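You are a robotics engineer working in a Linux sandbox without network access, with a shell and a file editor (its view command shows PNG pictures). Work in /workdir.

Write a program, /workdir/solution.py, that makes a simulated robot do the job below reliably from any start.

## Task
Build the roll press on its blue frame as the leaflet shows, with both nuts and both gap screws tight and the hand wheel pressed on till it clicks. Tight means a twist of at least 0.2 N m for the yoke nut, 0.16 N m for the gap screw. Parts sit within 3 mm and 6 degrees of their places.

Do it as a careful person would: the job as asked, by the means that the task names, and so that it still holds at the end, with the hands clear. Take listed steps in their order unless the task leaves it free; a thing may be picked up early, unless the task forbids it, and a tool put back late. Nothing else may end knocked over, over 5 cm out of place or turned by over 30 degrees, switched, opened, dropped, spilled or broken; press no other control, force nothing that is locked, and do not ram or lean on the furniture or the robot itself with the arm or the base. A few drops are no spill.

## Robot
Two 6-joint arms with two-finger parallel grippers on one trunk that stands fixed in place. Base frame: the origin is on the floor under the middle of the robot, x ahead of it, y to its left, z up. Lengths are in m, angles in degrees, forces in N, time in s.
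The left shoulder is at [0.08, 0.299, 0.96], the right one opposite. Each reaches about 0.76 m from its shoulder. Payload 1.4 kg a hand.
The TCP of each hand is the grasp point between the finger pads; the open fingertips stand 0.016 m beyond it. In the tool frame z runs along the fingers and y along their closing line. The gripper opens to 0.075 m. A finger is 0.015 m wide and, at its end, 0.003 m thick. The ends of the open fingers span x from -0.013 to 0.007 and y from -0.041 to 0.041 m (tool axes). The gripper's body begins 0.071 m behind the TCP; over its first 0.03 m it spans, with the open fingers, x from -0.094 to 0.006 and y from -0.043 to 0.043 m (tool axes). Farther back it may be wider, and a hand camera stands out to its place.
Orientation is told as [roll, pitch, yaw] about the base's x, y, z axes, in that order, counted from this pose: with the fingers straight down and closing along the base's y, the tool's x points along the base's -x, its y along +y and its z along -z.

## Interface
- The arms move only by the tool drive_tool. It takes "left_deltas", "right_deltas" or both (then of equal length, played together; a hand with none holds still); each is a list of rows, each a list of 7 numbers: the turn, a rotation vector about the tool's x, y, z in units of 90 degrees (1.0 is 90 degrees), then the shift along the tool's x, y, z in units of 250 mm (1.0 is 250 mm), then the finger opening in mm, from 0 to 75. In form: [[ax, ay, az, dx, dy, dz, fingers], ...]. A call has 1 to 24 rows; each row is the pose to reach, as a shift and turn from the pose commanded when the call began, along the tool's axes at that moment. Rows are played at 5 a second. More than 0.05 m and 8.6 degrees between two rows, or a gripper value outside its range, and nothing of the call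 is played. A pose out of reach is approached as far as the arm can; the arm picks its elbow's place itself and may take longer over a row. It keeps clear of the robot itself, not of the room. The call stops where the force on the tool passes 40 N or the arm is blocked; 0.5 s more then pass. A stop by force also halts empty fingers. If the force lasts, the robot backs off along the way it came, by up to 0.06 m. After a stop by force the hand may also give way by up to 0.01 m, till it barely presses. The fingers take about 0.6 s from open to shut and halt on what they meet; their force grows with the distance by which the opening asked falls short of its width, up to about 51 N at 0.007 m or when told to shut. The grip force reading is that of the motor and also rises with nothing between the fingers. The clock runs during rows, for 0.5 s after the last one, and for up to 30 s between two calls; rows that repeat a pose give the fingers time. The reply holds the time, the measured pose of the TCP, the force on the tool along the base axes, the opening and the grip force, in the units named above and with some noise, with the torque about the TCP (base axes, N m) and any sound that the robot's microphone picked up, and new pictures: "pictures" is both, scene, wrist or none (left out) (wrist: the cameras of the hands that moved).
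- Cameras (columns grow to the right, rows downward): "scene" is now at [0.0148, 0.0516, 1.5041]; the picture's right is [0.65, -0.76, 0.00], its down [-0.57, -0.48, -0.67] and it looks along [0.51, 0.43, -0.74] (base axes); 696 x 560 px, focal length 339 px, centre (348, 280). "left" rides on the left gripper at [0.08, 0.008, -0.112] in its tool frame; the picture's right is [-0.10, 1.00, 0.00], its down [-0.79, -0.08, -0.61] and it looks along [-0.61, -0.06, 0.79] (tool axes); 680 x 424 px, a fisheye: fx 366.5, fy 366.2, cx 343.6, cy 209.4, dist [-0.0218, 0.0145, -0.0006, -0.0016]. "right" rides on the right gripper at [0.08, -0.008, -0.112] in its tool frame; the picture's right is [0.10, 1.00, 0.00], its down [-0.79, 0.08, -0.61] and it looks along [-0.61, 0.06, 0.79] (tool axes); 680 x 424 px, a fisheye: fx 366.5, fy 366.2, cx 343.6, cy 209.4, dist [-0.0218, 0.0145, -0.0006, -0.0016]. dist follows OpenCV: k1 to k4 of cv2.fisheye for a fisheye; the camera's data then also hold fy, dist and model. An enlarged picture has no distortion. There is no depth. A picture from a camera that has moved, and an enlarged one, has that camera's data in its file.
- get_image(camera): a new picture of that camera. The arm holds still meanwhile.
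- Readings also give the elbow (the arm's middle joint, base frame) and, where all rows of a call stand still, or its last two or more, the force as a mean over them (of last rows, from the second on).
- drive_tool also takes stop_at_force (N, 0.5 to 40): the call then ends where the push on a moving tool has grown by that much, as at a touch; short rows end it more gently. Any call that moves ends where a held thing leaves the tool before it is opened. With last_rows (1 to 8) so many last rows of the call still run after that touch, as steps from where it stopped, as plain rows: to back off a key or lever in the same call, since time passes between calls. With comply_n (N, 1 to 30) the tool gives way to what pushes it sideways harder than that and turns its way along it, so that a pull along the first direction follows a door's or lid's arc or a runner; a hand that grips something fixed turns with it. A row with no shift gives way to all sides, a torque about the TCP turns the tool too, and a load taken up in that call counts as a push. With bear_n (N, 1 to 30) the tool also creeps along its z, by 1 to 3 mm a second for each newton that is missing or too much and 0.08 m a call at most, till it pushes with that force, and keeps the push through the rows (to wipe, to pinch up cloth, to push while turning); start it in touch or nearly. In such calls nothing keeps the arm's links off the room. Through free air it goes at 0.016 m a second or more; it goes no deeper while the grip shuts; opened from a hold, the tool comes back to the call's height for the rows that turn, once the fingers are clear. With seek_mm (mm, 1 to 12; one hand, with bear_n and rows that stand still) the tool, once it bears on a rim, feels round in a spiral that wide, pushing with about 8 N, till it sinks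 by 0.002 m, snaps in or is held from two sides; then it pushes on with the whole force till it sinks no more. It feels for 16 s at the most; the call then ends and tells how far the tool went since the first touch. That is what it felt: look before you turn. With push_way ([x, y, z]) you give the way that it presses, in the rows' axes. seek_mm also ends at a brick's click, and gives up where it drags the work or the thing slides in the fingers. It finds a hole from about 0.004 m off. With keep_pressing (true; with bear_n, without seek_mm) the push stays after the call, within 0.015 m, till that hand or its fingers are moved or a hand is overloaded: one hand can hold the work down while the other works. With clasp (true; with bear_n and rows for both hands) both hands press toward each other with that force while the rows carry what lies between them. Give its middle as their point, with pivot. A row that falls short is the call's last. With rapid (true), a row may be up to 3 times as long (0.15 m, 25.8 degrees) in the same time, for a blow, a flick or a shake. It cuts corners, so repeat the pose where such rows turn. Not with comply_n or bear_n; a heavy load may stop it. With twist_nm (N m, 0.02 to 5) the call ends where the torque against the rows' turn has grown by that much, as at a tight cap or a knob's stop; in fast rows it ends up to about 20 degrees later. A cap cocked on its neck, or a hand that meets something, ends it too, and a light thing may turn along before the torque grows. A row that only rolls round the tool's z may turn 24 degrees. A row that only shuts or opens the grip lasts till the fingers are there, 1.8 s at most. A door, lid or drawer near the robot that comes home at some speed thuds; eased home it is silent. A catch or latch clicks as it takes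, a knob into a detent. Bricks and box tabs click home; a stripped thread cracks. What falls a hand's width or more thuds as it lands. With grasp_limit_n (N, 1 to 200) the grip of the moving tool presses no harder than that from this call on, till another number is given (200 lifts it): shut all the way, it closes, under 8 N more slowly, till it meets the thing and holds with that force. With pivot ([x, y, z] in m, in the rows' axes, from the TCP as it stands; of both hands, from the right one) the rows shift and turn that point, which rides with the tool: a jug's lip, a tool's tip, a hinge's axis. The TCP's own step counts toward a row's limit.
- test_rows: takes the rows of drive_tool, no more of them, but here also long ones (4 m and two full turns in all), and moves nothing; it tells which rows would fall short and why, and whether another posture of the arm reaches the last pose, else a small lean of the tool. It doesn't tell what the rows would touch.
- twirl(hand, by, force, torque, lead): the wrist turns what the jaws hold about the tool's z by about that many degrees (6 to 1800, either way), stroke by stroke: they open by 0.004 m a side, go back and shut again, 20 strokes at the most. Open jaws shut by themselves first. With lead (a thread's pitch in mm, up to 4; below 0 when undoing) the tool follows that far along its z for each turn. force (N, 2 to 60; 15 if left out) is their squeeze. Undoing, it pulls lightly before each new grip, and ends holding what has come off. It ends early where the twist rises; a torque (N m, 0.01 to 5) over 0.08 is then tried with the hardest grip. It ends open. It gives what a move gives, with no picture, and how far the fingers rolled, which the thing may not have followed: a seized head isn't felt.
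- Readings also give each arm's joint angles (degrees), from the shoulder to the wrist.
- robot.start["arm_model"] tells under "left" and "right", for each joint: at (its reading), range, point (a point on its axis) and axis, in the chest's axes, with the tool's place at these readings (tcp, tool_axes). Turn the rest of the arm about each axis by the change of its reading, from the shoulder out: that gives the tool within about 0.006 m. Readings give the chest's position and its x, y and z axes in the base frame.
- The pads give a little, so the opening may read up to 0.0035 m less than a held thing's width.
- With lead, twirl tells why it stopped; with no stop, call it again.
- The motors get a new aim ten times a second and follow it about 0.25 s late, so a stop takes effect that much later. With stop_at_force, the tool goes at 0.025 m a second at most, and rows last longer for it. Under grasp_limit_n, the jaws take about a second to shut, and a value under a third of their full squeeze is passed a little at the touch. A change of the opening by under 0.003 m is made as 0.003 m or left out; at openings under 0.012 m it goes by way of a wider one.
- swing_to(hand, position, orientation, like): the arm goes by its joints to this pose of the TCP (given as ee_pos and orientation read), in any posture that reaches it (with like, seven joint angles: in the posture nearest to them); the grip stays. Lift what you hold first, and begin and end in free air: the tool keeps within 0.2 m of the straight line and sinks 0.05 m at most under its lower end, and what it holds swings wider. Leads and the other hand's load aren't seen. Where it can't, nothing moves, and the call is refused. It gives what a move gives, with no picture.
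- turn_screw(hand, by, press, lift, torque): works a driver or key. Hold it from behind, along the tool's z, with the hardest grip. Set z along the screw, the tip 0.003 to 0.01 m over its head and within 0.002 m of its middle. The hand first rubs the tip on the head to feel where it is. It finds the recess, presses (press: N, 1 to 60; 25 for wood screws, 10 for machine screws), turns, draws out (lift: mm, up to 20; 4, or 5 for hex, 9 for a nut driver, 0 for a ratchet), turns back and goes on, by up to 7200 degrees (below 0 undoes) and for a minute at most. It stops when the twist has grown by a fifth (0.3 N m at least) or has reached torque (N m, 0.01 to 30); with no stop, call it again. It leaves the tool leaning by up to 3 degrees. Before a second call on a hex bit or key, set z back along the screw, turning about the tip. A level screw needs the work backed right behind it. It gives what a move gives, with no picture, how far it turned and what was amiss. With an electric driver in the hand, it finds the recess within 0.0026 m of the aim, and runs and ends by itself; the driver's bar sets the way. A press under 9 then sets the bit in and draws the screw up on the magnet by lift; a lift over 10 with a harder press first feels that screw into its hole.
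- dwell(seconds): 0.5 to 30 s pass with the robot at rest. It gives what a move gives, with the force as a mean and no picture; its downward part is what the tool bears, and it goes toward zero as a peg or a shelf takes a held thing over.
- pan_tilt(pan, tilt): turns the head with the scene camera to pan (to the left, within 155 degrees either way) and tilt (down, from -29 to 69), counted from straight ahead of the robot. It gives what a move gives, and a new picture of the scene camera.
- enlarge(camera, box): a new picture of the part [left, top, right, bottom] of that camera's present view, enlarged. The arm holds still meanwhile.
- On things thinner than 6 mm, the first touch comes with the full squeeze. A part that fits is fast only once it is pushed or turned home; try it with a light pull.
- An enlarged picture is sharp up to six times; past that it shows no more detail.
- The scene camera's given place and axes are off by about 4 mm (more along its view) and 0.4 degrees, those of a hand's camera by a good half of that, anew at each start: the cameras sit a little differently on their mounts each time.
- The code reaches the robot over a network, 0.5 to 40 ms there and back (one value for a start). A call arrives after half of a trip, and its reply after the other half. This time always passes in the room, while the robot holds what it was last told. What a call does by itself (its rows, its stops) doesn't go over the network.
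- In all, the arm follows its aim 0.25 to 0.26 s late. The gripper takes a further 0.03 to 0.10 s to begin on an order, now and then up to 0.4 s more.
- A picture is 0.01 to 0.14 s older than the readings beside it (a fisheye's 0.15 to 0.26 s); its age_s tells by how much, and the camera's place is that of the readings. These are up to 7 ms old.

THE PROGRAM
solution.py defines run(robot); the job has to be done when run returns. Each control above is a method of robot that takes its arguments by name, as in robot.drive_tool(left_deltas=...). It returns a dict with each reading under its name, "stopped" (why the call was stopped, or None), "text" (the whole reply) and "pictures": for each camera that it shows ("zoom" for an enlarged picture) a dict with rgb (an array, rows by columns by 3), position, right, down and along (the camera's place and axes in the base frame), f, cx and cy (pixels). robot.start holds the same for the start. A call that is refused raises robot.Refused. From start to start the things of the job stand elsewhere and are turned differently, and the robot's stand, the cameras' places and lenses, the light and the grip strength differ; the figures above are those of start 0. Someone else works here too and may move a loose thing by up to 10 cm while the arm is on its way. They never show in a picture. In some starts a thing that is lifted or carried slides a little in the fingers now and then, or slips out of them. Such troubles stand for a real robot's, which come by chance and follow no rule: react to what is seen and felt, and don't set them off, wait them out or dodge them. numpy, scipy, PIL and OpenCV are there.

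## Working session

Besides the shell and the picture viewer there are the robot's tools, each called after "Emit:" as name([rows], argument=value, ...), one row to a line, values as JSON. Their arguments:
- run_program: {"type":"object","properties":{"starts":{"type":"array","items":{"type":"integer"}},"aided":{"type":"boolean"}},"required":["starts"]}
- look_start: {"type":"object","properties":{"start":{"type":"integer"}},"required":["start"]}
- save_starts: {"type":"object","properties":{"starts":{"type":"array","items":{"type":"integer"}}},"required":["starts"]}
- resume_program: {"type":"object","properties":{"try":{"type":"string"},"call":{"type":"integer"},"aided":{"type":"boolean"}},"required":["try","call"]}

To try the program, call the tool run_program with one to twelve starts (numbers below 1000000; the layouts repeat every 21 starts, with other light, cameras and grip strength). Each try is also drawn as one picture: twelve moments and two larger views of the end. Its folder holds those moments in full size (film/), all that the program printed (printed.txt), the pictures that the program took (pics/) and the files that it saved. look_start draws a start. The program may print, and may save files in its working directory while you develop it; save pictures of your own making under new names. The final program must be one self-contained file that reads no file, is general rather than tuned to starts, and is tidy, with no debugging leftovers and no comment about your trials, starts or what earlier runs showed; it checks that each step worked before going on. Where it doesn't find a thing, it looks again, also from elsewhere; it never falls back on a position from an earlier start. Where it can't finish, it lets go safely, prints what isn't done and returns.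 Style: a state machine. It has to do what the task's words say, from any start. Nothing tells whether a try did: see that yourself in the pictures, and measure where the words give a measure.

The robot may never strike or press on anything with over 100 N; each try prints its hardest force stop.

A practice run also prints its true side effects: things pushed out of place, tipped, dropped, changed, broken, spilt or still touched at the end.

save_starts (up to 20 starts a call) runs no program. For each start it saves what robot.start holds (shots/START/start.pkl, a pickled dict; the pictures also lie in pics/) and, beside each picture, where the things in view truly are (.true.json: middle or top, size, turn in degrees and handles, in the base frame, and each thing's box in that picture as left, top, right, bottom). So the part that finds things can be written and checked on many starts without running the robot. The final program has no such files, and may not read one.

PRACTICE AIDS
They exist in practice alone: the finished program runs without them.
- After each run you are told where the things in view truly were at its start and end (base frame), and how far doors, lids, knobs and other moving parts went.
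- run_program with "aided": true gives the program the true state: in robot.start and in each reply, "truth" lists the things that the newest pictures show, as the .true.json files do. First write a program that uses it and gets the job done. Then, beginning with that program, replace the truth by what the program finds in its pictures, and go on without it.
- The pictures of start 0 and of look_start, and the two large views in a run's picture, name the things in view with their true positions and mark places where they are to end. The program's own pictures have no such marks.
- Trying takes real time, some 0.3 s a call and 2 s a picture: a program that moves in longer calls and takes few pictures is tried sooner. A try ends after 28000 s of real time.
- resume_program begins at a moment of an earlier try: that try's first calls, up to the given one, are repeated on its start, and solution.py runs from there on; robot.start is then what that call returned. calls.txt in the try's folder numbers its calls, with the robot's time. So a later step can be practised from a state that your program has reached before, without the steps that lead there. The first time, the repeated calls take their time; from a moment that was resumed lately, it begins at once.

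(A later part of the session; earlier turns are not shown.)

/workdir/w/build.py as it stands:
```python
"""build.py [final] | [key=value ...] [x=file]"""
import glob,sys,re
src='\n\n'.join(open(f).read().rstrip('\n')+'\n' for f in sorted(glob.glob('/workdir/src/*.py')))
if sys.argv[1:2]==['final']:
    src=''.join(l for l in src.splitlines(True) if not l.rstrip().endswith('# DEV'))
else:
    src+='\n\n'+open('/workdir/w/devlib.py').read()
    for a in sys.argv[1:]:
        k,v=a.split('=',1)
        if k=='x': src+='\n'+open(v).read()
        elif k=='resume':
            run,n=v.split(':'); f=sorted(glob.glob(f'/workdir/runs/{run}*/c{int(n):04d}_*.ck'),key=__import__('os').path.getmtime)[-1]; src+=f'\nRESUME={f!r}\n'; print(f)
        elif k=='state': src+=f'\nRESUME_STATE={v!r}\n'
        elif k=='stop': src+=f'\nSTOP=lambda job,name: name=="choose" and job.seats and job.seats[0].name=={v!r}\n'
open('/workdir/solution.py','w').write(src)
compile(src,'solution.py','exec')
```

View /workdir/w/m1.png

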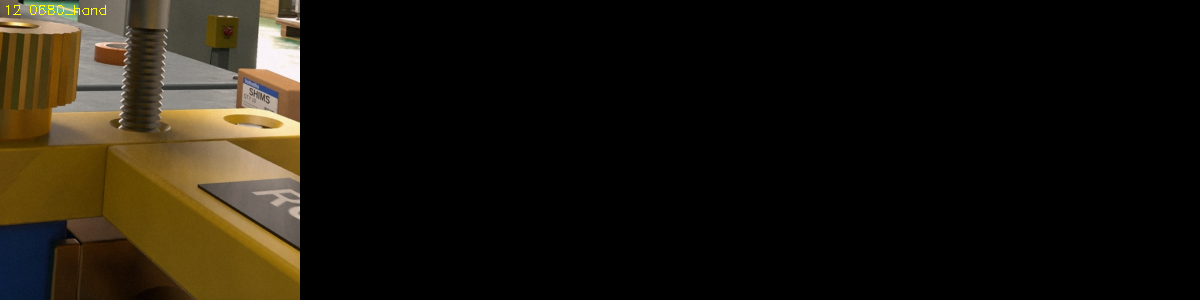

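```bash
cd /workdir; wc -l src/*.py w/devlib.py w/build.py
```

```text
   80 src/a_geom.py
  178 src/b_shape.py
  160 src/c_models.py
  249 src/d_vision.py
   82 src/e_arm.py
  250 src/f_arm.py
  187 src/g_find.py
  287 src/h_plan.py
  436 src/j_job.py
   86 w/devlib.py
   16 w/build.py
 2011 total
```

```bash
cd /workdir; cat src/j_job.py
```

```text
# ---------------------------------------------------------------- the job

PARKED = np.array([0, 10, 95, 60, 90, 0]) * DEG
AXLES = {"nut": EZ, "screw": EZ, "lower roll": EY, "upper roll": EY, "wheel": EY}  # what a round part may spin about
LOBES = {"screw": 12, "wheel": 14}


def own_turn(kind, R):
    """The turn nearest to R that leaves a part of this kind in its place."""
    if kind in AXLES:
        u = np.roll(AXLES[kind], 1)
        v = np.cross(AXLES[kind], u)
        return pose(R=rot(AXLES[kind] * np.arctan2(v @ R @ u - u @ R @ v, u @ R @ u + v @ R @ v)))
    return max(likenesses(kind), key=lambda turn: np.trace(turn[:3, :3].T @ R))


def tolerance(across, along, turn, line):
    """Weights for a miss: so much across a line, so much along it, and so much of a turn count as 1."""
    weights = np.zeros((6, 6))
    weights[:3, :3] = (np.eye(3) - np.outer(line, line)) / across + np.outer(line, line) / along
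    weights[3:, 3:] = np.eye(3) / turn
    return weights


def carried_over(T, doubt):
    """A pose's covariance, given in some axes, in the axes of T as seen from those."""
    R = T[:3, :3].T
    A = np.block([[R, -R @ skew(T[:3, 3])], [np.zeros((3, 3)), R]])
    return A @ doubt @ A.T


class Job:
    """A state machine: each state is a method that returns the next one."""

    def __init__(self, robot):
        self.robot = robot
        self.arms = [Arm(robot, hand) for hand in SIDE]
        self.seats = press_seats()
        self.pan = robot.start["head pan, tilt"][0]
        self.bench = self.wide = self.plan = self.held = self.busy = self.winding = self.height = None
        self.setbacks = 0

    def run(self, state):
        while state:
            checkpoint(self, state)  # DEV
            try:
                state = state()
            except Trouble as trouble:
                note("TROUBLE", repr(trouble))  # DEV
                self.setbacks += 1
                state = self.recover if self.setbacks < 4 and isinstance(trouble, Slipped) else None

    # ---- getting to know the bench

    def parked(self, arm):
        return PARKED + np.eye(6)[0] * (-SIDE[arm.hand] * self.pan - 80) * DEG

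    def begin(self):
        for arm in self.arms:
            arm.swing(self.parked(arm))
        for turn in (0, 45, -45, 90, -90):
            self.wide = View(self.robot.pan_tilt(pan=float(np.clip(self.pan + turn, -150, 150)), tilt=54)["pictures"]["scene"])
            frame = find_frame(self.robot, self.wide)
            if frame is not None:
                break
        else:
            raise Trouble("the blue frame is not to be seen")
        self.bench = Bench(inv(turned(frame, self.wide.told[:3, 3], np.cross(frame[:3, 2], EZ))))
        self.wide.T = inv(frame) @ self.wide.told
        for arm in self.arms:
            arm.base = self.bench.base
        note("frame", frame[:3, 3], heading(frame) / DEG)  # DEV
        return self.survey

    def blockers(self, without=None, arm=None):
        things = [(shape, T, 0.5 * MM) for shape, T in self.bench.visible(without)]
        if arm is not None:
            things.append((hand_shape(arm.hand, arm.width, False), arm.tool(), 1.5 * MM))
        return things

    def survey(self):
        size = np.diff(BENCH_AREA, axis=0)[0] / (2, 4)
        middles = [np.r_[BENCH_AREA[0] + size * (i + 0.5, j + 0.5), 0] for i in range(2) for j in range(4)]
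        views = [enlarged(self.robot, self.wide, around(middle, size / 2 + 0.02, (0, 0.04))) for middle in middles]
        self.bench.parts = []
        for kind, fit in detect(list(filter(None, views)), list(LOOKS), self.blockers()):
            note("found", kind, fit.T[:3, 3], round(heading(fit.T) / DEG), round(fit.merit, 2))  # DEV
            if kind == "lower roll":
                view = enlarged(self.robot, self.wide, around(fit.T[:3, 3], 0.12, (-0.02, 0.02)))
                fit = fit_pose(SHAPES[kind], fit.T, spread((3, 3, 1), (0.5, 0.5, 3)), [view], [(RACK, footing(fit.T), 0)])
                kind = roll_kind(view, fit.T, self.blockers())
            if sum(p.kind == kind for p in self.bench.parts) < sum(s.kind == kind for s in self.seats):
                self.bench.add(Part(kind, fit.T))
        return self.choose if self.plan else self.calibrate

    def recover(self):
        arm = self.plan.arm
        arm.weight, self.held = 0.0, None
        arm.opening = self.plan.grip.wide
        self.park()
        snap(self, None, self.plan.part.T[:3, 3], 0.12)  # DEV
        return self.survey

    def calibrate(self):
        """Each arm that reaches the frame looks at it from three sides."""
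        useful = []
        for arm in self.arms:
            toward = -apply(arm.base, shoulder(arm.hand))
            bearing = np.arctan2(toward[1], toward[0])
            poses = []
            for least, turn, distance, z in ((5, 0, 0.38, 0.06), (5, 35, 0.32, 0.06), (5, -35, 0.32, 0.06), (40, 0, 0.3, 0.08)):
                choices = [viewpoint(arm, z * EZ, (least + more) * DEG, bearing + turn * DEG, distance) for more in range(0, 31, 5)]
                poses += [T for T in choices if arm.solve(T)[1] > 10 * DEG][:1]
            if len(poses) < 3:
                continue
            for k, T in enumerate(poses):
                self.travel(arm, T)
                search = (0.08, 0.03, 0.02, 0.02)[k]
                view = arm.look(around(np.zeros(3), 0.1 + search, (0, 0.12)))
                fit = arm.locate(view, FRAME, np.eye(4), np.zeros((6, 6)), self.blockers(arm=arm)[-1:], search)
                if fit.share < 0.4:
                    raise Trouble("a hand camera does not find the frame")
            useful.append(arm)
        self.arms = useful
        return self.choose

    # ---- moving about

    def travel(self, arm, goal):
        """Take an arm, with what it holds, to a tool pose or to joint angles; the other arm makes room first."""
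        if self.busy not in (None, arm):
            self.park()
        self.busy = arm
        if not arm.aim_known:
            arm.swing(arm.q)
        bodies = [(hand_shape(arm.hand, max(arm.opening, arm.width)), np.eye(4))]
        if self.held is not None:
            bodies.append((self.plan.part.shape, arm.eye() @ self.held))
        arm.follow(passage(arm, arm.solve(goal)[0] if goal.ndim == 2 else goal, bodies, self.bench.solids()))

    def park(self):
        if self.busy is not None:
            self.travel(self.busy, self.parked(self.busy))
            self.busy = None

    # ---- taking a part

    def choose(self):
        if not self.seats:
            return self.finish
        seat = self.seats[0]
        parts = [p for p in self.bench.parts if p.kind == seat.kind]
        if not parts:
            raise Trouble(f"no {seat.kind} is to be seen")
        self.plan = best_plan(self.arms, parts, seat, self.bench.solids)
        if self.plan is None:
            raise Trouble(f"no way to bring the {seat.name}")
        note("plan", seat.name, self.plan.arm.hand, round(self.plan.cost, 1), self.plan.take[:3, 3], self.plan.give[:3, 2], self.plan.release)  # DEV
        return self.pick

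    def sight_part(self, arm, part, search):
        """Fit a loose part in a new picture of the hand camera."""
        view = arm.look(around(apply(part.T, part.shape.middle), 0.8 * part.shape.size + search, (-0.02, 0.02)))
        doubt = np.linalg.inv(spread((3, 3, 0.7 if part.kind in STANDS else 0.2), (0.2, 10 if part.kind == "wheel" else 0.2, 3)))
        fit = arm.locate(view, part.shape, part.T, doubt, self.blockers(part, arm), search)
        note("part", part.kind, round(fit.share, 2), pose_step(part.T, fit.T) / UNITS)  # DEV
        if fit.share > 0.3:
            part.T = resting_pose(part.kind, fit.T)
        return fit.share > 0.3

    def pick(self):
        plan = self.plan
        arm, part = plan.arm, plan.part
        hover = hover_over(part.kind) * EZ
        arm.opening = plan.grip.wide
        self.travel(arm, shifted(part.T @ plan.take, hover))
        if not self.sight_part(arm, part, 15 * MM):
            raise Trouble("part not seen")
        above = shifted(part.T @ plan.take, hover)
        if norm((above - arm.tool())[:2, 3]) > 4 * MM:
            arm.go(above)
        arm.go(part.T @ plan.take)
        self.sight_part(arm, part, 3 * MM)
        T = part.T @ plan.take
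        arm.settle(T, T[:3, 3], tolerance(1.5 * MM, 1.5 * MM, 2 * DEG, EZ), 4)
        arm.grip(0)
        note("width", arm.width / MM, plan.grip.width / MM)  # DEV
        if abs(arm.width + 0.5 * MM - plan.grip.width) > 3 * MM:
            raise Trouble("grip failed")
        off = pose_step(part.T @ plan.take, arm.tool()) * (1, 0, 1, 0, 1, 0)
        self.held = inv(step_pose(plan.take, off) @ arm.eye())
        self.bench.parts.remove(part)
        arm.weight, arm.centre = WEIGHTS.get(part.kind, 0.5), apply(inv(plan.take), CENTRES.get(part.kind, part.shape.middle))
        arm.go(shifted(arm.tool(), hover))
        return self.carry

    # ---- putting it in

    def held_pose(self):
        return self.plan.arm.camera() @ self.held

    def tool_for(self, rise):
        """The tool's pose that brings the held part to its seat, so far short of it."""
        plan = self.plan
        grip = plan.arm.eye() @ self.held
        return plan.seat.at(rise) @ own_turn(plan.seat.kind, (plan.give @ grip)[:3, :3]) @ inv(grip)

    def sight_press(self, arm, seat, part, search):
        """Fit the frame in a new picture, around the seat that is being filled; `part` is the pose of what fills it."""
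        shape = SHAPES[seat.kind]
        view = arm.look(around(apply(seat.at(seat.entry), shape.middle), 0.07, (-0.07, 0.03)))
        yoked = all(s.kind != "yoke" for s in self.seats)
        others = [b for b in self.blockers(arm=arm)[1:] if not (yoked and b[0] is SHAPES["yoke"])] + [(shape, part, 2 * MM)]
        return arm.locate(view, YOKED if yoked else FRAME, np.eye(4), np.zeros((6, 6)), others, search), view

    def sight_frame(self, search):
        seat = self.plan.seat
        return self.sight_press(self.plan.arm, seat, seat.T if self.held is None else self.held_pose(), search)

    def sight_held(self, search):
        """Fit the held part in a close picture."""
        arm, shape = self.plan.arm, self.plan.part.shape
        view = arm.look(np.vstack([apply(shifted(self.held_pose(), 4 * MM * e), shape.cloud) for e in (EZ, -EZ, EY, -EY)]), 70)
        doubt = carried_over(arm.eye() @ self.held, np.linalg.inv(spread(2, (0.7, 2, 0.7))))
        fit = search_pose(shape, self.held_pose(), np.linalg.inv(doubt), view, self.blockers(arm=arm), search)
        note("held", round(fit.share, 2), pose_step(self.held_pose(), fit.T) / UNITS)  # DEV
        if fit.share > 0.3:
            self.held = inv(view.T) @ fit.T

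    def rise(self):
        seat = self.plan.seat
        return float((seat.T[:3, 3] - self.held_pose()[:3, 3]) @ seat.way)

    def offset(self):
        """Where the held part is, as a step from its seat."""
        T = self.held_pose()
        return pose_step(self.plan.seat.T, T @ inv(own_turn(self.plan.seat.kind, T[:3, :3])))

    def carry(self):
        arm, seat = self.plan.arm, self.plan.seat
        self.travel(arm, self.tool_for(approach_rise(seat)))
        note("weight", arm.force)  # DEV
        self.sight_frame(10 * MM)
        self.sight_held(5 * MM)
        T = self.tool_for(self.rise())
        arm.settle(T, seat.at(self.rise())[:3, 3], tolerance(1.5 * MM, 5 * MM, 2 * DEG, seat.way), 3)
        return self.insert

    def nodding(self):
        """How the held part moves with the shoulder joint, for each radian."""
        arm = self.plan.arm
        return arm.slopes(arm.angles(), self.held_pose()[:3, 3])[:3, 1]

    def nod(self, rise, **options):
        """Raise or lower the held part by the shoulder joint alone: friction holds the others where they are."""
        arm = self.plan.arm
        arm.follow([arm.angles() + JOINT[1] * (self.rise() - rise) / (self.nodding() @ self.plan.seat.way)], **options)

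    def align(self, shift):
        """Creep to where a nod leads the part into its guides, until a picture confirms the place."""
        arm, seat = self.plan.arm, self.plan.seat
        lever = {"yoke": 70, "lower roll": 40, "upper roll": 40}.get(seat.kind, 20)
        for _ in range(3):
            if self.rise() < seat.entry + 2 * MM:
                self.nod(seat.entry + STANDOFF)
            self.sight_frame(3 * MM)
            line = unit(self.nodding())
            start = shift - STANDOFF * line / (line @ seat.way)
            T, point = shifted(self.tool_for(seat.entry), start), seat.at(seat.entry)[:3, 3] + start
            if arm.settle(T, point, tolerance(0.7 * MM, 3 * MM, 0.7 / lever, line), 6) == 0:
                break

    def depth(self):
        """How far the held part is in its guides, allowing for the bending of the arm under its push."""
        arm, seat = self.plan.arm, self.plan.seat
        push = max(0.0, -(arm.force + arm.weight * EZ) @ seat.way)
        return seat.entry - self.rise() - push * (seat.way @ arm.slopes(arm.angles())[:3]) ** 2 @ (1 / RIGIDITY)

    def dive(self):
        """Nod the part into its guides; tells whether it went in."""
        seat = self.plan.seat
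        if seat.kind in THREADED:
            self.nod(seat.entry - 7 * MM, push=np.r_[2.5 * seat.way, 0, 0, 0], free=False)
            self.sight_frame(3 * MM)
            note("dive", self.offset() / UNITS, (seat.entry - self.rise()) / MM, self.plan.arm.force)  # DEV
            snap(self, self.plan.arm, r=0.03)  # DEV
            return self.rise() < seat.entry - 1.3 * MM
        for push in (0, 2.5, 5):
            self.nod(seat.entry - 7 * MM, push=np.r_[push * seat.way, 0, 0, 0], free=False)
            note("dive", self.offset() / UNITS, self.depth() / MM, self.plan.arm.force)  # DEV
            if self.depth() > 4 * MM:
                return True
        return False

    def insert(self):
        arm, seat = self.plan.arm, self.plan.seat
        arm.go(self.tool_for(seat.entry + STANDOFF + 2 * MM))
        across = unit(arm.tool()[:3, 1] * (1, 1, 0))
        for far, aside in np.array([(0, 0), (1.5, 0), (-1.5, 0), (0, 1), (0, -1), (3, 0), (-3, 0)]) * MM:
            self.align(far * np.cross(across, EZ) + aside * across)
            if self.dive():
                return self.start_thread if seat.kind in THREADED else self.lower
        raise Trouble("does not go in")

    # ---- turning nuts and screws

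    def start_thread(self):
        """The first stroke, made with the grip that brought the part."""
        plan = self.plan
        arm, seat, T = plan.arm, plan.seat, plan.arm.tool()
        low, high = sweep(arm, seat, plan.grip, self.bench.solids())
        turns = np.linspace(0, low - high, 2 + int((high - low) / (7 * DEG)))[1:]
        self.height = self.rise()
        arm.follow([arm.solve(turned(T, seat.T[:3, 3], turn * EZ))[0] for turn in turns], np.r_[3 * seat.way, 0, 0, 0], False)
        arm.weight, self.held = 0.0, None
        arm.grip(plan.grip.wide)
        arm.go(shifted(arm.tool(), 25 * MM * EZ))
        return self.reach_knob

    def sight_knob(self):
        """Measure how far the nut or screw still has to go."""
        arm, seat = self.winding.arm, self.winding.seat
        shape, T = SHAPES[seat.kind], seat.at(self.height)
        self.sight_press(arm, seat, T, 4 * MM)
        view = arm.look(around(T[:3, 3], 0.02, (-0.005, shape.high[2] + 0.005)), 70)
        fit = search_pose(shape, T, spread((0.7, 0.7, 2), (0.3, 0.3, 10)), view, self.blockers(arm=arm), 3 * MM)
        note("knob", round(fit.share, 2), pose_step(seat.T, fit.T) / UNITS)  # DEV
        if fit.share > 0.3:
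            self.height = max(0.0, fit.T[2, 3] - seat.T[2, 3])
        return fit.share > 0.3

    def reach_knob(self):
        seat = self.seats[0]
        w = self.winding = best_winding(self.arms, seat, self.bench.solids())
        note("winding", w.arm.hand, w.grip.T[:3, 2], w.low / DEG, w.high / DEG)  # DEV
        w.arm.opening = w.grip.wide
        self.travel(w.arm, w.tool(w.low, self.height + 25 * MM))
        self.sight_knob()
        w.arm.go(w.tool(w.low, self.height))
        return self.wind

    def twist(self):
        """The torque with which the hand turns the part."""
        arm = self.winding.arm
        return (arm.torque + np.cross((arm.tool() - self.winding.seat.T)[:3, 3], arm.force))[2]

    def wind(self):
        """Quick strokes with a light grip, which slides once the part is down."""
        w = self.winding
        arm = w.arm
        for _ in range(6):
            back, forth = (arm.leading(w.arc(*ends, self.height, 15 * DEG))[2] for ends in ((w.low, w.high), (w.high, w.low)))
            rest = arm.resting(arm.angles())
            aims = [rest, *back, back[-1], arm.resting(arm.solve(w.tool(w.high, self.height))[0]), *forth]
            openings = [w.grip.width + 10 * MM] * (len(back) + 2) + [w.grip.width - 4.5 * MM] * (len(forth) + 1)
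            arm.send(aims, openings=openings, rapid=True)
            self.height = max(0.0, self.height - PITCH * (w.high - w.low) / (2 * np.pi))
            T = w.seat.at(self.height) @ pose(R=rot(w.low * EZ))
            miss = apply(inv(T), apply(T @ w.grip.T @ inv(arm.tool()), (T @ w.grip.T)[:3, 3])) - w.grip.T[:3, 3]
            note("stroke", miss / MM, w.bias / MM, arm.force, round(self.twist(), 2), arm.width / MM)  # DEV
            w.bias = np.clip(w.bias + 0.5 * miss * (1, 0, 1), -8 * MM, 8 * MM)
            if self.twist() > 0.15 and self.height < 2 * MM:
                break
        twist = self.twist()
        arm.send([arm.resting(arm.angles())] * 3, openings=[w.grip.width + 10 * MM] * 3)
        self.sight_knob()
        return self.tighten if twist > 0.15 and self.height < 1.5 * MM else self.wind

    def tighten(self):
        """Small steps with the hardest grip, until the twist is well past the one asked for."""
        w = self.winding
        arm, seat = w.arm, w.seat
        w.bias = np.zeros(3)
        bearing = (w.low + w.high) / 2 + 20 * DEG
        arm.follow(w.arc(w.low, bearing, self.height, 8 * DEG)[1:])
        self.sight_knob()
        T = w.tool(bearing, self.height)
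        arm.settle(T, T[:3, 3], tolerance(1.5 * MM, 1 * MM, 2 * DEG, EZ), 4)
        arm.grip(0)
        route = np.array([arm.solve(turned(arm.tool(), seat.T[:3, 3], -turn * DEG * EZ))[0] for turn in range(0, 42, 2)])
        twists = [0.0]
        for aim in arm.leading(route)[2]:
            arm.send([aim] * 2)
            twists.append(self.twist())
            if min(twists[-2:]) > TIGHT[seat.kind] + 0.17:
                break
        note("twists", np.array(twists))  # DEV
        arm.send([arm.resting(arm.angles())] * 2)
        arm.grip(w.grip.width + 10 * MM)
        self.sight_knob()
        snap(self, arm, seat.T[:3, 3] + 0.02 * EZ, r=0.05)  # DEV
        arm.go(shifted(arm.tool(), 25 * MM * EZ))
        self.bench.press.append((SHAPES[seat.kind], seat.T))
        self.seats.remove(seat)
        return self.choose

    def lower(self):
        plan = self.plan
        arm = plan.arm
        arm.go(self.tool_for(plan.release - 1 * MM), stride=6 * MM, free=False)
        note("lowered", self.offset() / UNITS, plan.release / MM, arm.force)  # DEV
        return self.release

    def release(self):
        plan = self.plan
        arm, seat = plan.arm, plan.seat
        T = self.tool_for(approach_rise(seat))
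        arm.weight = 0.0
        arm.grip(plan.grip.loose)
        self.held = None
        arm.go(T)
        view = self.sight_frame(0)[1]
        fit = search_pose(plan.part.shape, seat.T, spread((1, 1, 3), 2), view, self.blockers(arm=arm), 5 * MM)
        note("check", seat.name, round(fit.share, 2), pose_step(seat.T, fit.T) / UNITS)  # DEV
        snap(self, None, seat.T[:3, 3], 0.07) if fit.share < 0.3 else None  # DEV
        self.bench.press.append((plan.part.shape, seat.T))
        self.seats.remove(seat)
        self.setbacks = 0
        return self.choose

    def finish(self):
        self.park()


WEIGHTS = {"lower roll": 6.7, "upper roll": 6.9, "lower half": 1.0, "upper half": 1.0, "double": 2.0, "yoke": 5.3}
CENTRES = {"lower roll": 9 * MM * EY, "upper roll": 6 * MM * EY}
STANDOFF = 5 * MM
PITCH = 1.25 * MM
TIGHT = {"nut": 0.2, "screw": 0.16}


def run(robot):
    if develop(robot):  # DEV
        return  # DEV
    job = Job(robot)
    job.run(job.begin)
```

```bash
cd /workdir; cat src/a_geom.py src/b_shape.py src/c_models.py
```

```text
from functools import lru_cache

import cv2
import numpy as np
from scipy.spatial.transform import Rotation

MM = 0.001
DEG = np.pi / 180
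EX, EY, EZ = np.eye(3)


# ---------------------------------------------------------------- poses

def unit(v):
    v = np.asarray(v, float)
    return v / np.maximum(np.linalg.norm(v, axis=-1, keepdims=True), 1e-12)


def norm(v):
    return float(np.linalg.norm(v))


def rot(v):
    return cv2.Rodrigues(np.array(v, float))[0]


def rotvec(R):
    return Rotation.from_matrix(R).as_rotvec()


def pose(p=(0, 0, 0), R=None):
    T = np.eye(4)
    T[:3, 3] = p
    if R is not None:
        T[:3, :3] = R
    return T


def inv(T):
    return pose(-T[:3, :3].T @ T[:3, 3], T[:3, :3].T)


def apply(T, P):
    return np.asarray(P, float) @ T[:3, :3].T + T[:3, 3]


def step_pose(T, d):
    """T moved by the shift d[:3] and the turn d[3:], both in its own axes."""
    return T @ pose(d[:3], rot(d[3:]))


def pose_step(A, B):
    """The step that takes A to B."""
    D = inv(A) @ B
    return np.r_[D[:3, 3], rotvec(D[:3, :3])]


def blend(A, B, s):
    return step_pose(A, s * pose_step(A, B))


def shifted(T, v):
    return pose(v) @ T


def turned(T, point, turn):
    """T turned by the rotation vector `turn` about a line through `point`."""
    return pose(point, rot(turn)) @ pose(-np.asarray(point)) @ T


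def heading(T):
    return float(np.arctan2(T[1, 0] - T[0, 1], T[0, 0] + T[1, 1]))


def wrap(a, period=2 * np.pi):
    return (a + period / 2) % period - period / 2


def skew(v):
    return np.array([[0, -v[2], v[1]], [v[2], 0, -v[0]], [-v[1], v[0], 0.0]])
# ---------------------------------------------------------------- shapes

COLOURS = ["blue", "bronze", "yellow", "red", "white", "black", "green", "steel"]
FREE = -1  # owner of an edge that is kept although it lies on a solid: the rim of a hole


class Shape:
    """A union of convex solids, given in mm, with sample points on their edges."""

    def __init__(self, spacing):
        self.spacing = spacing
        self.solids = []
        self.rows = []
        self.corners = []
        self.wires = []

    def _count(self, length):
        return max(1, int(length / self.spacing + 0.513))

    def _sample(self, P, T, n1, n2, radius, colour, tube=0, owner=None):
        """Edge points between two faces, or (tube) points on the axis of a cylinder, for one of its sides."""
        n = len(P)
        full = [np.broadcast_to(np.asarray(a, float), (n, 3)) for a in (P, T, n1, n2)]
        tail = [radius, COLOURS.index(colour), tube, len(self.solids) if owner is None else owner]
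        self.rows.append(np.hstack(full + [np.broadcast_to(tail, (n, 4))]))

    def edge(self, a, b, n1, n2, radius, colour, owner=None):
        a, b = np.asarray(a, float), np.asarray(b, float)
        length = norm(b - a)
        along = (b - a) / length
        trim = min(0.2 * length, 0.5 + radius)
        n = self._count(length)
        s = trim + (length - 2 * trim) * (np.arange(n) + 0.5) / n
        inward = radius * (n1 + n2) / (1 + n1 @ n2)
        self._sample(a + s[:, None] * along - inward, along, n1, n2, radius, colour, 0, owner)

    def hull(self, low, high, colour, radius=0.0, edges=True):
        """The convex solid between two polygons whose corners correspond."""
        low, high = np.asarray(low, float), np.asarray(high, float)
        middle = (low.mean(0) + high.mean(0)) / 2
        n = len(low)

        def face(a, b, c):
            normal = unit(np.cross(b - a, c - a))
            return normal if normal @ (a - middle) > 0 else -normal

        caps = [face(*low[:3]), face(*high[:3])]
        sides = [face(low[i], low[(i + 1) % n], high[i]) for i in range(n)]
        for i in range(n if edges else 0):
            j = (i + 1) % n
            self.edge(low[i], low[j], caps[0], sides[i], radius, colour)
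            self.edge(high[i], high[j], caps[1], sides[i], radius, colour)
            self.edge(low[i], high[i], sides[i - 1], sides[i], radius, colour)
        normals = np.array(caps + sides)
        corners = np.vstack([low, high])
        self.solids.append((normals, (corners @ normals.T).max(0)))
        self.corners.append(corners)
        self.wires += [*zip(low, high), *zip(corners, np.vstack([np.roll(low, 1, 0), np.roll(high, 1, 0)]))]

    def prism(self, outline, z0, z1, colour, radius=0.0, edges=True, axes=(0, 1, 2)):
        ends = []
        for z in (z0, z1):
            P = np.zeros((len(outline), 3))
            P[:, list(axes)] = np.c_[outline, np.full(len(outline), z)]
            ends.append(P)
        self.hull(*ends, colour, radius, edges)

    def box(self, x, y, z, colour, radius=0.0, edges=True):
        outline = [(x[0], y[0]), (x[1], y[0]), (x[1], y[1]), (x[0], y[1])]
        self.prism(outline, min(z), max(z), colour, radius, edges)

    def ring(self, centre, axis, r, cap, side, colour, arc=(0, 360), owner=None):
        """A circular edge between faces whose normals are given as (outward, axial)."""
        axis = np.asarray(axis, float)
        u = np.roll(np.abs(axis), 1)
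        v = np.cross(np.abs(axis), u)
        n = max(6, self._count(1.3 * r * (arc[1] - arc[0]) * DEG))
        a = (arc[0] + (arc[1] - arc[0]) * (np.arange(n) + 0.5) / n)[:, None] * DEG
        out = np.cos(a) * u + np.sin(a) * v
        normals = [unit(k[0] * out + k[1] * axis) for k in (cap, side)]
        self._sample(centre + r * out, np.cross(axis, out), *normals, 0.0, colour, 0, owner)

    def rod(self, base, axis, length, r, colour, chamfer=(0, 0), edges=True):
        """A cylinder from `base` along one of the axes, with chamfered ends."""
        base, axis = np.asarray(base, float), np.asarray(axis, float)
        if edges:
            for at, c, sign in ((0, chamfer[0], -1), (length, chamfer[1], 1)):
                self.ring(base + at * axis, axis, r - c, (0, sign), (1, sign * (c > 0)), colour)
                if c > 0:
                    self.ring(base + (at - sign * c) * axis, axis, r, (1, sign), (1, 0), colour)
            n = self._count(length)
            s = chamfer[0] + (length - sum(chamfer)) * (np.arange(n) + 0.5) / n
            for side in (-1, 1):
                self._sample(base + s[:, None] * axis, axis, axis, axis, r, colour, side)
        u = np.roll(np.abs(axis), 1)
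        a = np.arange(12)[:, None] * 30 * DEG
        rim = (r - 0.3 * max(chamfer)) * (np.cos(a) * u + np.sin(a) * np.cross(axis, u))
        self.hull(base + rim, base + length * axis + rim, colour, edges=False)

    def star(self, base, axis, length, r, notch, lobes, colour):
        """A disc with a zigzag rim."""
        base, axis = np.asarray(base, float), np.asarray(axis, float)
        u = np.roll(np.abs(axis), 1)
        k = np.arange(2 * lobes)[:, None]
        rim = (r - notch * (k % 2)) * (np.cos(k * np.pi / lobes) * u + np.sin(k * np.pi / lobes) * np.cross(axis, u))
        sides = unit(np.cross(np.roll(rim, -1, 0) - rim, axis))
        for i, (a, b) in enumerate(zip(base + rim, base + np.roll(rim, -1, 0))):
            self.edge(a, b, -axis, sides[i], 0, colour, FREE)
            self.edge(a + length * axis, b + length * axis, axis, sides[i], 0, colour, FREE)
            if i % 2 == 0:
                self.edge(a, a + length * axis, sides[i - 1], sides[i], 0, colour, FREE)
        core = rim[::2] * (1 - 0.8 * notch / r)
        self.hull(base + core, base + length * axis + core, colour, edges=False)

    def done(self):
        """Convert to metres and drop the samples that lie on or in another solid."""
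        self.normals = np.vstack([n for n, _ in self.solids])
        self.offsets = np.concatenate([d for _, d in self.solids]) * MM
        self.first = np.cumsum([0] + [len(d) for _, d in self.solids[:-1]])
        self.corners = [c * MM for c in self.corners]
        self.cloud = np.vstack(self.corners)
        self.skin = np.vstack([np.linspace(a, b, 2 + int(norm(b - a) / 4)) for a, b in self.wires]) * MM
        self.low, self.high = self.cloud.min(0), self.cloud.max(0)
        self.middle = (self.low + self.high) / 2
        self.size = np.linalg.norm(self.cloud - self.middle, axis=1).max()
        rows = np.vstack(self.rows) if self.rows else np.zeros((0, 16))
        rows[:, :3] *= MM
        rows[:, 12] *= MM
        depth = self.depths(rows[:, :3] + rows[:, 12:13] * unit(rows[:, 6:9] + rows[:, 9:12]) * (rows[:, 14:15] == 0))
        own = rows[:, 15].astype(int)[:, None] == np.arange(len(self.solids))
        rows = rows[(np.where(own, 1, depth).min(1) > 0.11 * MM) | (rows[:, 14] != 0) | (rows[:, 15] == FREE)]
        self.P, self.T, self.n1, self.n2 = (rows[:, i:i + 3] for i in (0, 3, 6, 9))
        self.radius, self.colour, self.tube = rows[:, 12], rows[:, 13].astype(int), rows[:, 14]
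        return self

    def depths(self, P):
        """For each point and solid: about how far outside the point lies (below 0: inside)."""
        if len(P) == 0:
            return np.zeros((0, len(self.solids)))
        return np.maximum.reduceat(P @ self.normals.T - self.offsets, self.first, axis=1)

    def distance(self, P, cap):
        """About how far the nearest of the points lies outside, up to `cap`."""
        near = ((P > self.low - cap) & (P < self.high + cap)).all(1)
        return self.depths(P[near]).min(initial=cap)

    def crossings(self, eye, P, grow):
        """Where the rays from `eye` (0) through the points (1) enter each solid; inf if they miss."""
        slope = (P - eye) @ self.normals.T
        room = self.offsets + grow - self.normals @ eye
        t = room / np.where(np.abs(slope) < 1e-12, 1e-12, slope)
        enter = np.maximum.reduceat(np.where(slope < 0, t, 0), self.first, axis=1)
        leave = np.minimum.reduceat(np.where(slope < 0, np.inf, t), self.first, axis=1)
        return np.where(enter < leave, enter, np.inf)

    def hides(self, eye, P, grow):
        return self.crossings(eye, P, grow).min(1) < 1

    def outline(self, eye):
        """The edge points seen from `eye`: place, tangent, outward normal, colour, and whether on a contour."""
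        view = unit(eye - self.P)
        f1, f2 = (self.n1 * view).sum(1), (self.n2 * view).sum(1)
        tube = self.tube != 0
        contour = tube | ((f1 > 0) != (f2 > 0))
        crease = ~tube & (f1 > 0.12) & (f2 > 0.12)
        side = unit(np.cross(self.T, view))
        sign = np.where(tube, self.tube, np.sign((side * (self.n1 + self.n2)).sum(1)))
        side *= sign[:, None]
        toward = eye - self.P
        toward -= self.T * (toward * self.T).sum(1)[:, None]
        lean = np.clip(self.radius / np.maximum(np.linalg.norm(toward, axis=1), 1e-6), 0, 1)[:, None]
        out = np.where(contour[:, None], side * np.sqrt(1 - lean ** 2) + unit(toward) * lean, unit(self.n1 + self.n2))
        P = self.P + self.radius[:, None] * out
        index = np.flatnonzero(contour | crease)
        probe = P[index] + 0.45 * MM * out[index] + 0.3 * MM * view[index]
        probe += (0.45 * self.radius[index] * ~tube[index])[:, None] * out[index]
        index = index[~self.hides(eye, probe, -0.1 * MM)]
        return P[index], self.T[index], side[index], self.colour[index], contour[index], index
# ---------------------------------------------------------------- the press and its parts
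# Frame axes: x from its front to its back, y toward the gears, z up from the bench. Sizes in mm.

STAND_Y, STUD_X, BLOCK_X = 66.0, 25.6, 46.0
SILL_TOP, POST_TOP, STUD_TOP, PIN_TOP, BLOCK_TOP, PEG_TOP = 31.1, 105.5, 127.4, 116.5, 35.3, 44.9
HALF_HIGH, DOUBLE_HIGH, YOKE_HIGH, NUT_HIGH, SCREW_HIGH, KNOB_FOOT = 18.0, 34.3, 12.0, 18.0, 53.0, 39.3
SHAFT_END, HUB_END = 102.0, 32.8


def mirrored(a, b):
    return [(a, b), (-b, -a)]


def polygon(n, r, centre=(0, 0)):
    a = np.arange(n) * 2 * np.pi / n
    return np.c_[np.cos(a), np.sin(a)] * r + centre


def frame_shape():
    s = Shape(2.5)
    s.box((-69.2, 69.2), (-104.7, 104.7), (0, 12.9), "blue", 1.9)
    for y in mirrored(57, 75):
        s.box((-36, 36), y, (12.9, SILL_TOP), "blue", 1.8)
        for x in mirrored(15.3, 36):
            s.box(x, y, (SILL_TOP, POST_TOP), "blue", 2.6)
    for x in mirrored(35.8, 56.2):
        s.box(x, (-22, 22), (12.9, BLOCK_TOP), "blue", 2.9)
    for i in (-1, 1):
        for j in (-1, 1):
            top, r, chamfer = (PIN_TOP, 3.85, 1.6) if i == j else (STUD_TOP, 3.78, 1.05)
            s.rod((i * STUD_X, j * STAND_Y, POST_TOP), EZ, top - POST_TOP, r, "steel", (0, chamfer))
            s.rod((i * BLOCK_X, j * 11, BLOCK_TOP), EZ, PEG_TOP - BLOCK_TOP, 2.9, "steel", (0, 0.6))
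            s.prism(polygon(6, 7, (i * 58, j * 93)), 12.9, 18.8, "steel")
    return s


def bearing_shape(high, groove_up, groove_down):
    s = Shape(1.2)
    a, w, g = 14.95, 12.5, 7.4
    s.box((-g, g), (-w, w), (g * groove_down, high - g * groove_up), "bronze", edges=False)
    for x in mirrored(g, a):
        s.box(x, (-w, w), (0, high), "bronze", edges=False)
    for z, up, grooved, arc in ((high, 1, groove_up, (100, 260)), (0, -1, groove_down, (-80, 80))):
        for i in (-1, 1):
            s.edge((i * a, -9, z), (i * a, 9, z), up * EZ, i * EX, 0.2, "bronze", FREE)
            for x in mirrored(8, 14.5) if grooved else [(-14.5, 14.5)]:
                s.edge((x[0], i * w, z), (x[1], i * w, z), up * EZ, i * EY, 0.6, "bronze", FREE)
            if grooved:
                s.edge((i * g, -12, z), (i * g, 12, z), up * EZ, -i * EX, 0, "bronze", FREE)
                s.ring(np.array([0, i * w, z]), EY, g + 0.2, (0, i), (-1, 0), "bronze", arc, FREE)
    for x in mirrored(a, 19.7):
        for y in mirrored(9.55, w):
            s.box(x, y, (0.1, high - 0.1), "bronze", 0.25)
    return s.done()


def roll_shape(long_end):
    s = Shape(1.6)
    s.rod((0, -35, 0), EY, 70, 16.4, "steel")
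    for i in (-1, 1):
        s.rod((0, i * 35, 0), i * EY, 17.7, 9, "steel")
        s.rod((0, i * 52.7, 0), i * EY, 28.3, 6.8, "steel")
    s.rod((0, 81, 0), EY, 9, 17.9, "black")
    if long_end:
        s.rod((0, -81, 0), -EY, SHAFT_END - 81, 6, "steel", (0, 1))
    return s.done()


def shaft_shape():
    s = Shape(1.0)
    s.rod((0, -86, 0), -EY, SHAFT_END - 86, 6, "steel", (0, 1))
    return s.done()


def add_yoke(s, z):
    x, c = 35.9, 3.1
    for a, b in mirrored(54, 78):
        outline = [(-x, a + c), (c - x, a), (x - c, a), (x, a + c), (x, b - c), (x - c, b), (c - x, b), (-x, b - c)]
        s.prism(outline, z, z + YOKE_HIGH, "yellow", 0.8)
    s.box((-12.2, 12.2), (-54, 54), (z, z + YOKE_HIGH), "yellow", 0.8)
    return s


def nut_shape():
    s = Shape(0.8)
    s.rod((0, 0, 0), EZ, 6, 7.6, "bronze", (0.4, 0))
    s.rod((0, 0, 6), EZ, NUT_HIGH - 6, 11.6, "bronze")
    s.ring(np.array([0, 0, NUT_HIGH]), EZ, 4.5, (0, 1), (-1, 0), "bronze", owner=FREE)
    return s.done()


def screw_shape():
    s = Shape(1.2)
    s.rod((0, 0, 0), EZ, KNOB_FOOT, 3.9, "steel", (0.8, 0))
    s.star((0, 0, KNOB_FOOT), EZ, SCREW_HIGH - KNOB_FOOT, 15.6, 1.65, 12, "red")
    return s.done()


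def table_shape():
    s = Shape(1.5)
    s.box((-10, 10), (-20, 20), (0, 27.8), "white", 0.1)
    s.box((-20.9, 20.9), (-27, 27), (27.8, 30.8), "white", 0.2)
    for y in mirrored(24, 27):
        s.box((-20.9, 20.9), y, (30.8, 36.8), "white", 0.2)
    return s.done()


def wheel_shape():
    s = Shape(1.5)
    s.star((0, 0, 0), EY, 14, 31.2, 3, 14, "black")
    s.rod((0, 14, 0), EY, HUB_END - 14, 12, "black")
    s.rod((0, 0, 0), -EY, 1.6, 10, "steel")
    return s.done()


def block_shape(*boxes):
    s = Shape(3.0)
    for box in boxes:
        s.box(*box, "green", edges=False)
    return s.done()


FRAME, YOKED, SHAFT = frame_shape().done(), add_yoke(frame_shape(), POST_TOP).done(), shaft_shape()
SHAPES = {"lower half": bearing_shape(HALF_HIGH, True, False), "upper half": bearing_shape(HALF_HIGH, False, True),
          "double": bearing_shape(DOUBLE_HIGH, True, True), "lower roll": roll_shape(False),
          "upper roll": roll_shape(True), "yoke": add_yoke(Shape(1.8), 0).done(), "nut": nut_shape(), "screw": screw_shape(),
          "table": table_shape(), "wheel": wheel_shape()}
# The green stands, about the spot on the bench under the part that they hold.
RACK = block_shape(((-36, 36), (-55, 55), (0, 5)), *[((-36, 36), y, (5, 23)) for y in mirrored(38, 50)],
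                   *[(x, y, (23, 35)) for x in mirrored(10, 36) for y in mirrored(38, 50)])
STANDS = {"lower roll": RACK, "upper roll": RACK, "screw": block_shape(((-19, 19), (-19, 19), (0, 26))),
          "wheel": block_shape(((-28, 28), (-20, 34), (0, 4)), ((-27, 27), (-7, 21), (4, 18)))}
LEAFLET = block_shape(((160, 320), (-200, 290), (0, 280)))  # the room that it may take up behind the frame
CHEST = block_shape(((-175, 175), (-435, 435), (840, 905)))  # in the robot's base frame

# Cross sections of a finger in tool axes: z, x from and to, inner and outer face beyond the half opening.
FINGER = [(16, -5, 7, 0, 3), (0, -20, 7, 0.4, 7), (-20, -39, 8, 1.2, 18), (-38, -58, 9, 2, 31), (-53, -95, 9, 3, 31)]


def hand_shape(hand, opening, with_camera=True):
    """The gripper in tool axes, for an opening in m."""
    return gripper_shape(hand, round(opening / MM) / 2, with_camera)


@lru_cache(maxsize=None)
def gripper_shape(hand, h, with_camera):
    s = Shape(3.0)
    for i in (-1, 1):
        cuts = [[(x, i * (h + y), z) for x, y in ((x0, y0), (x1, y0), (x1, y1), (x0, y1))] for z, x0, x1, y0, y1 in FINGER]
        for a, b in zip(cuts, cuts[1:]):
            s.hull(a, b, "black", edges=False)
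        s.box((-95, 9), (i * (h + 3), i * (h + 31)), (-62, -53), "black", edges=False)
    s.box((-95, 9), (-46, 46), (-88, -62), "black", edges=False)
    s.box((-93, -15), (-29, 29), (-150, -88), "black", edges=False)
    s.box((-82, -6), (-38, 38), (-215, -150), "black", edges=False)
    if with_camera:
        y = 7.5 * SIDE[hand]
        s.box((-15, 75), (y - 5, y + 5), (-129, -119), "black", edges=False)
        s.prism(polygon(4, 16, (83, -124)), y - 12, y + 12, "black", edges=False, axes=(0, 2, 1))
    return s.done()
```

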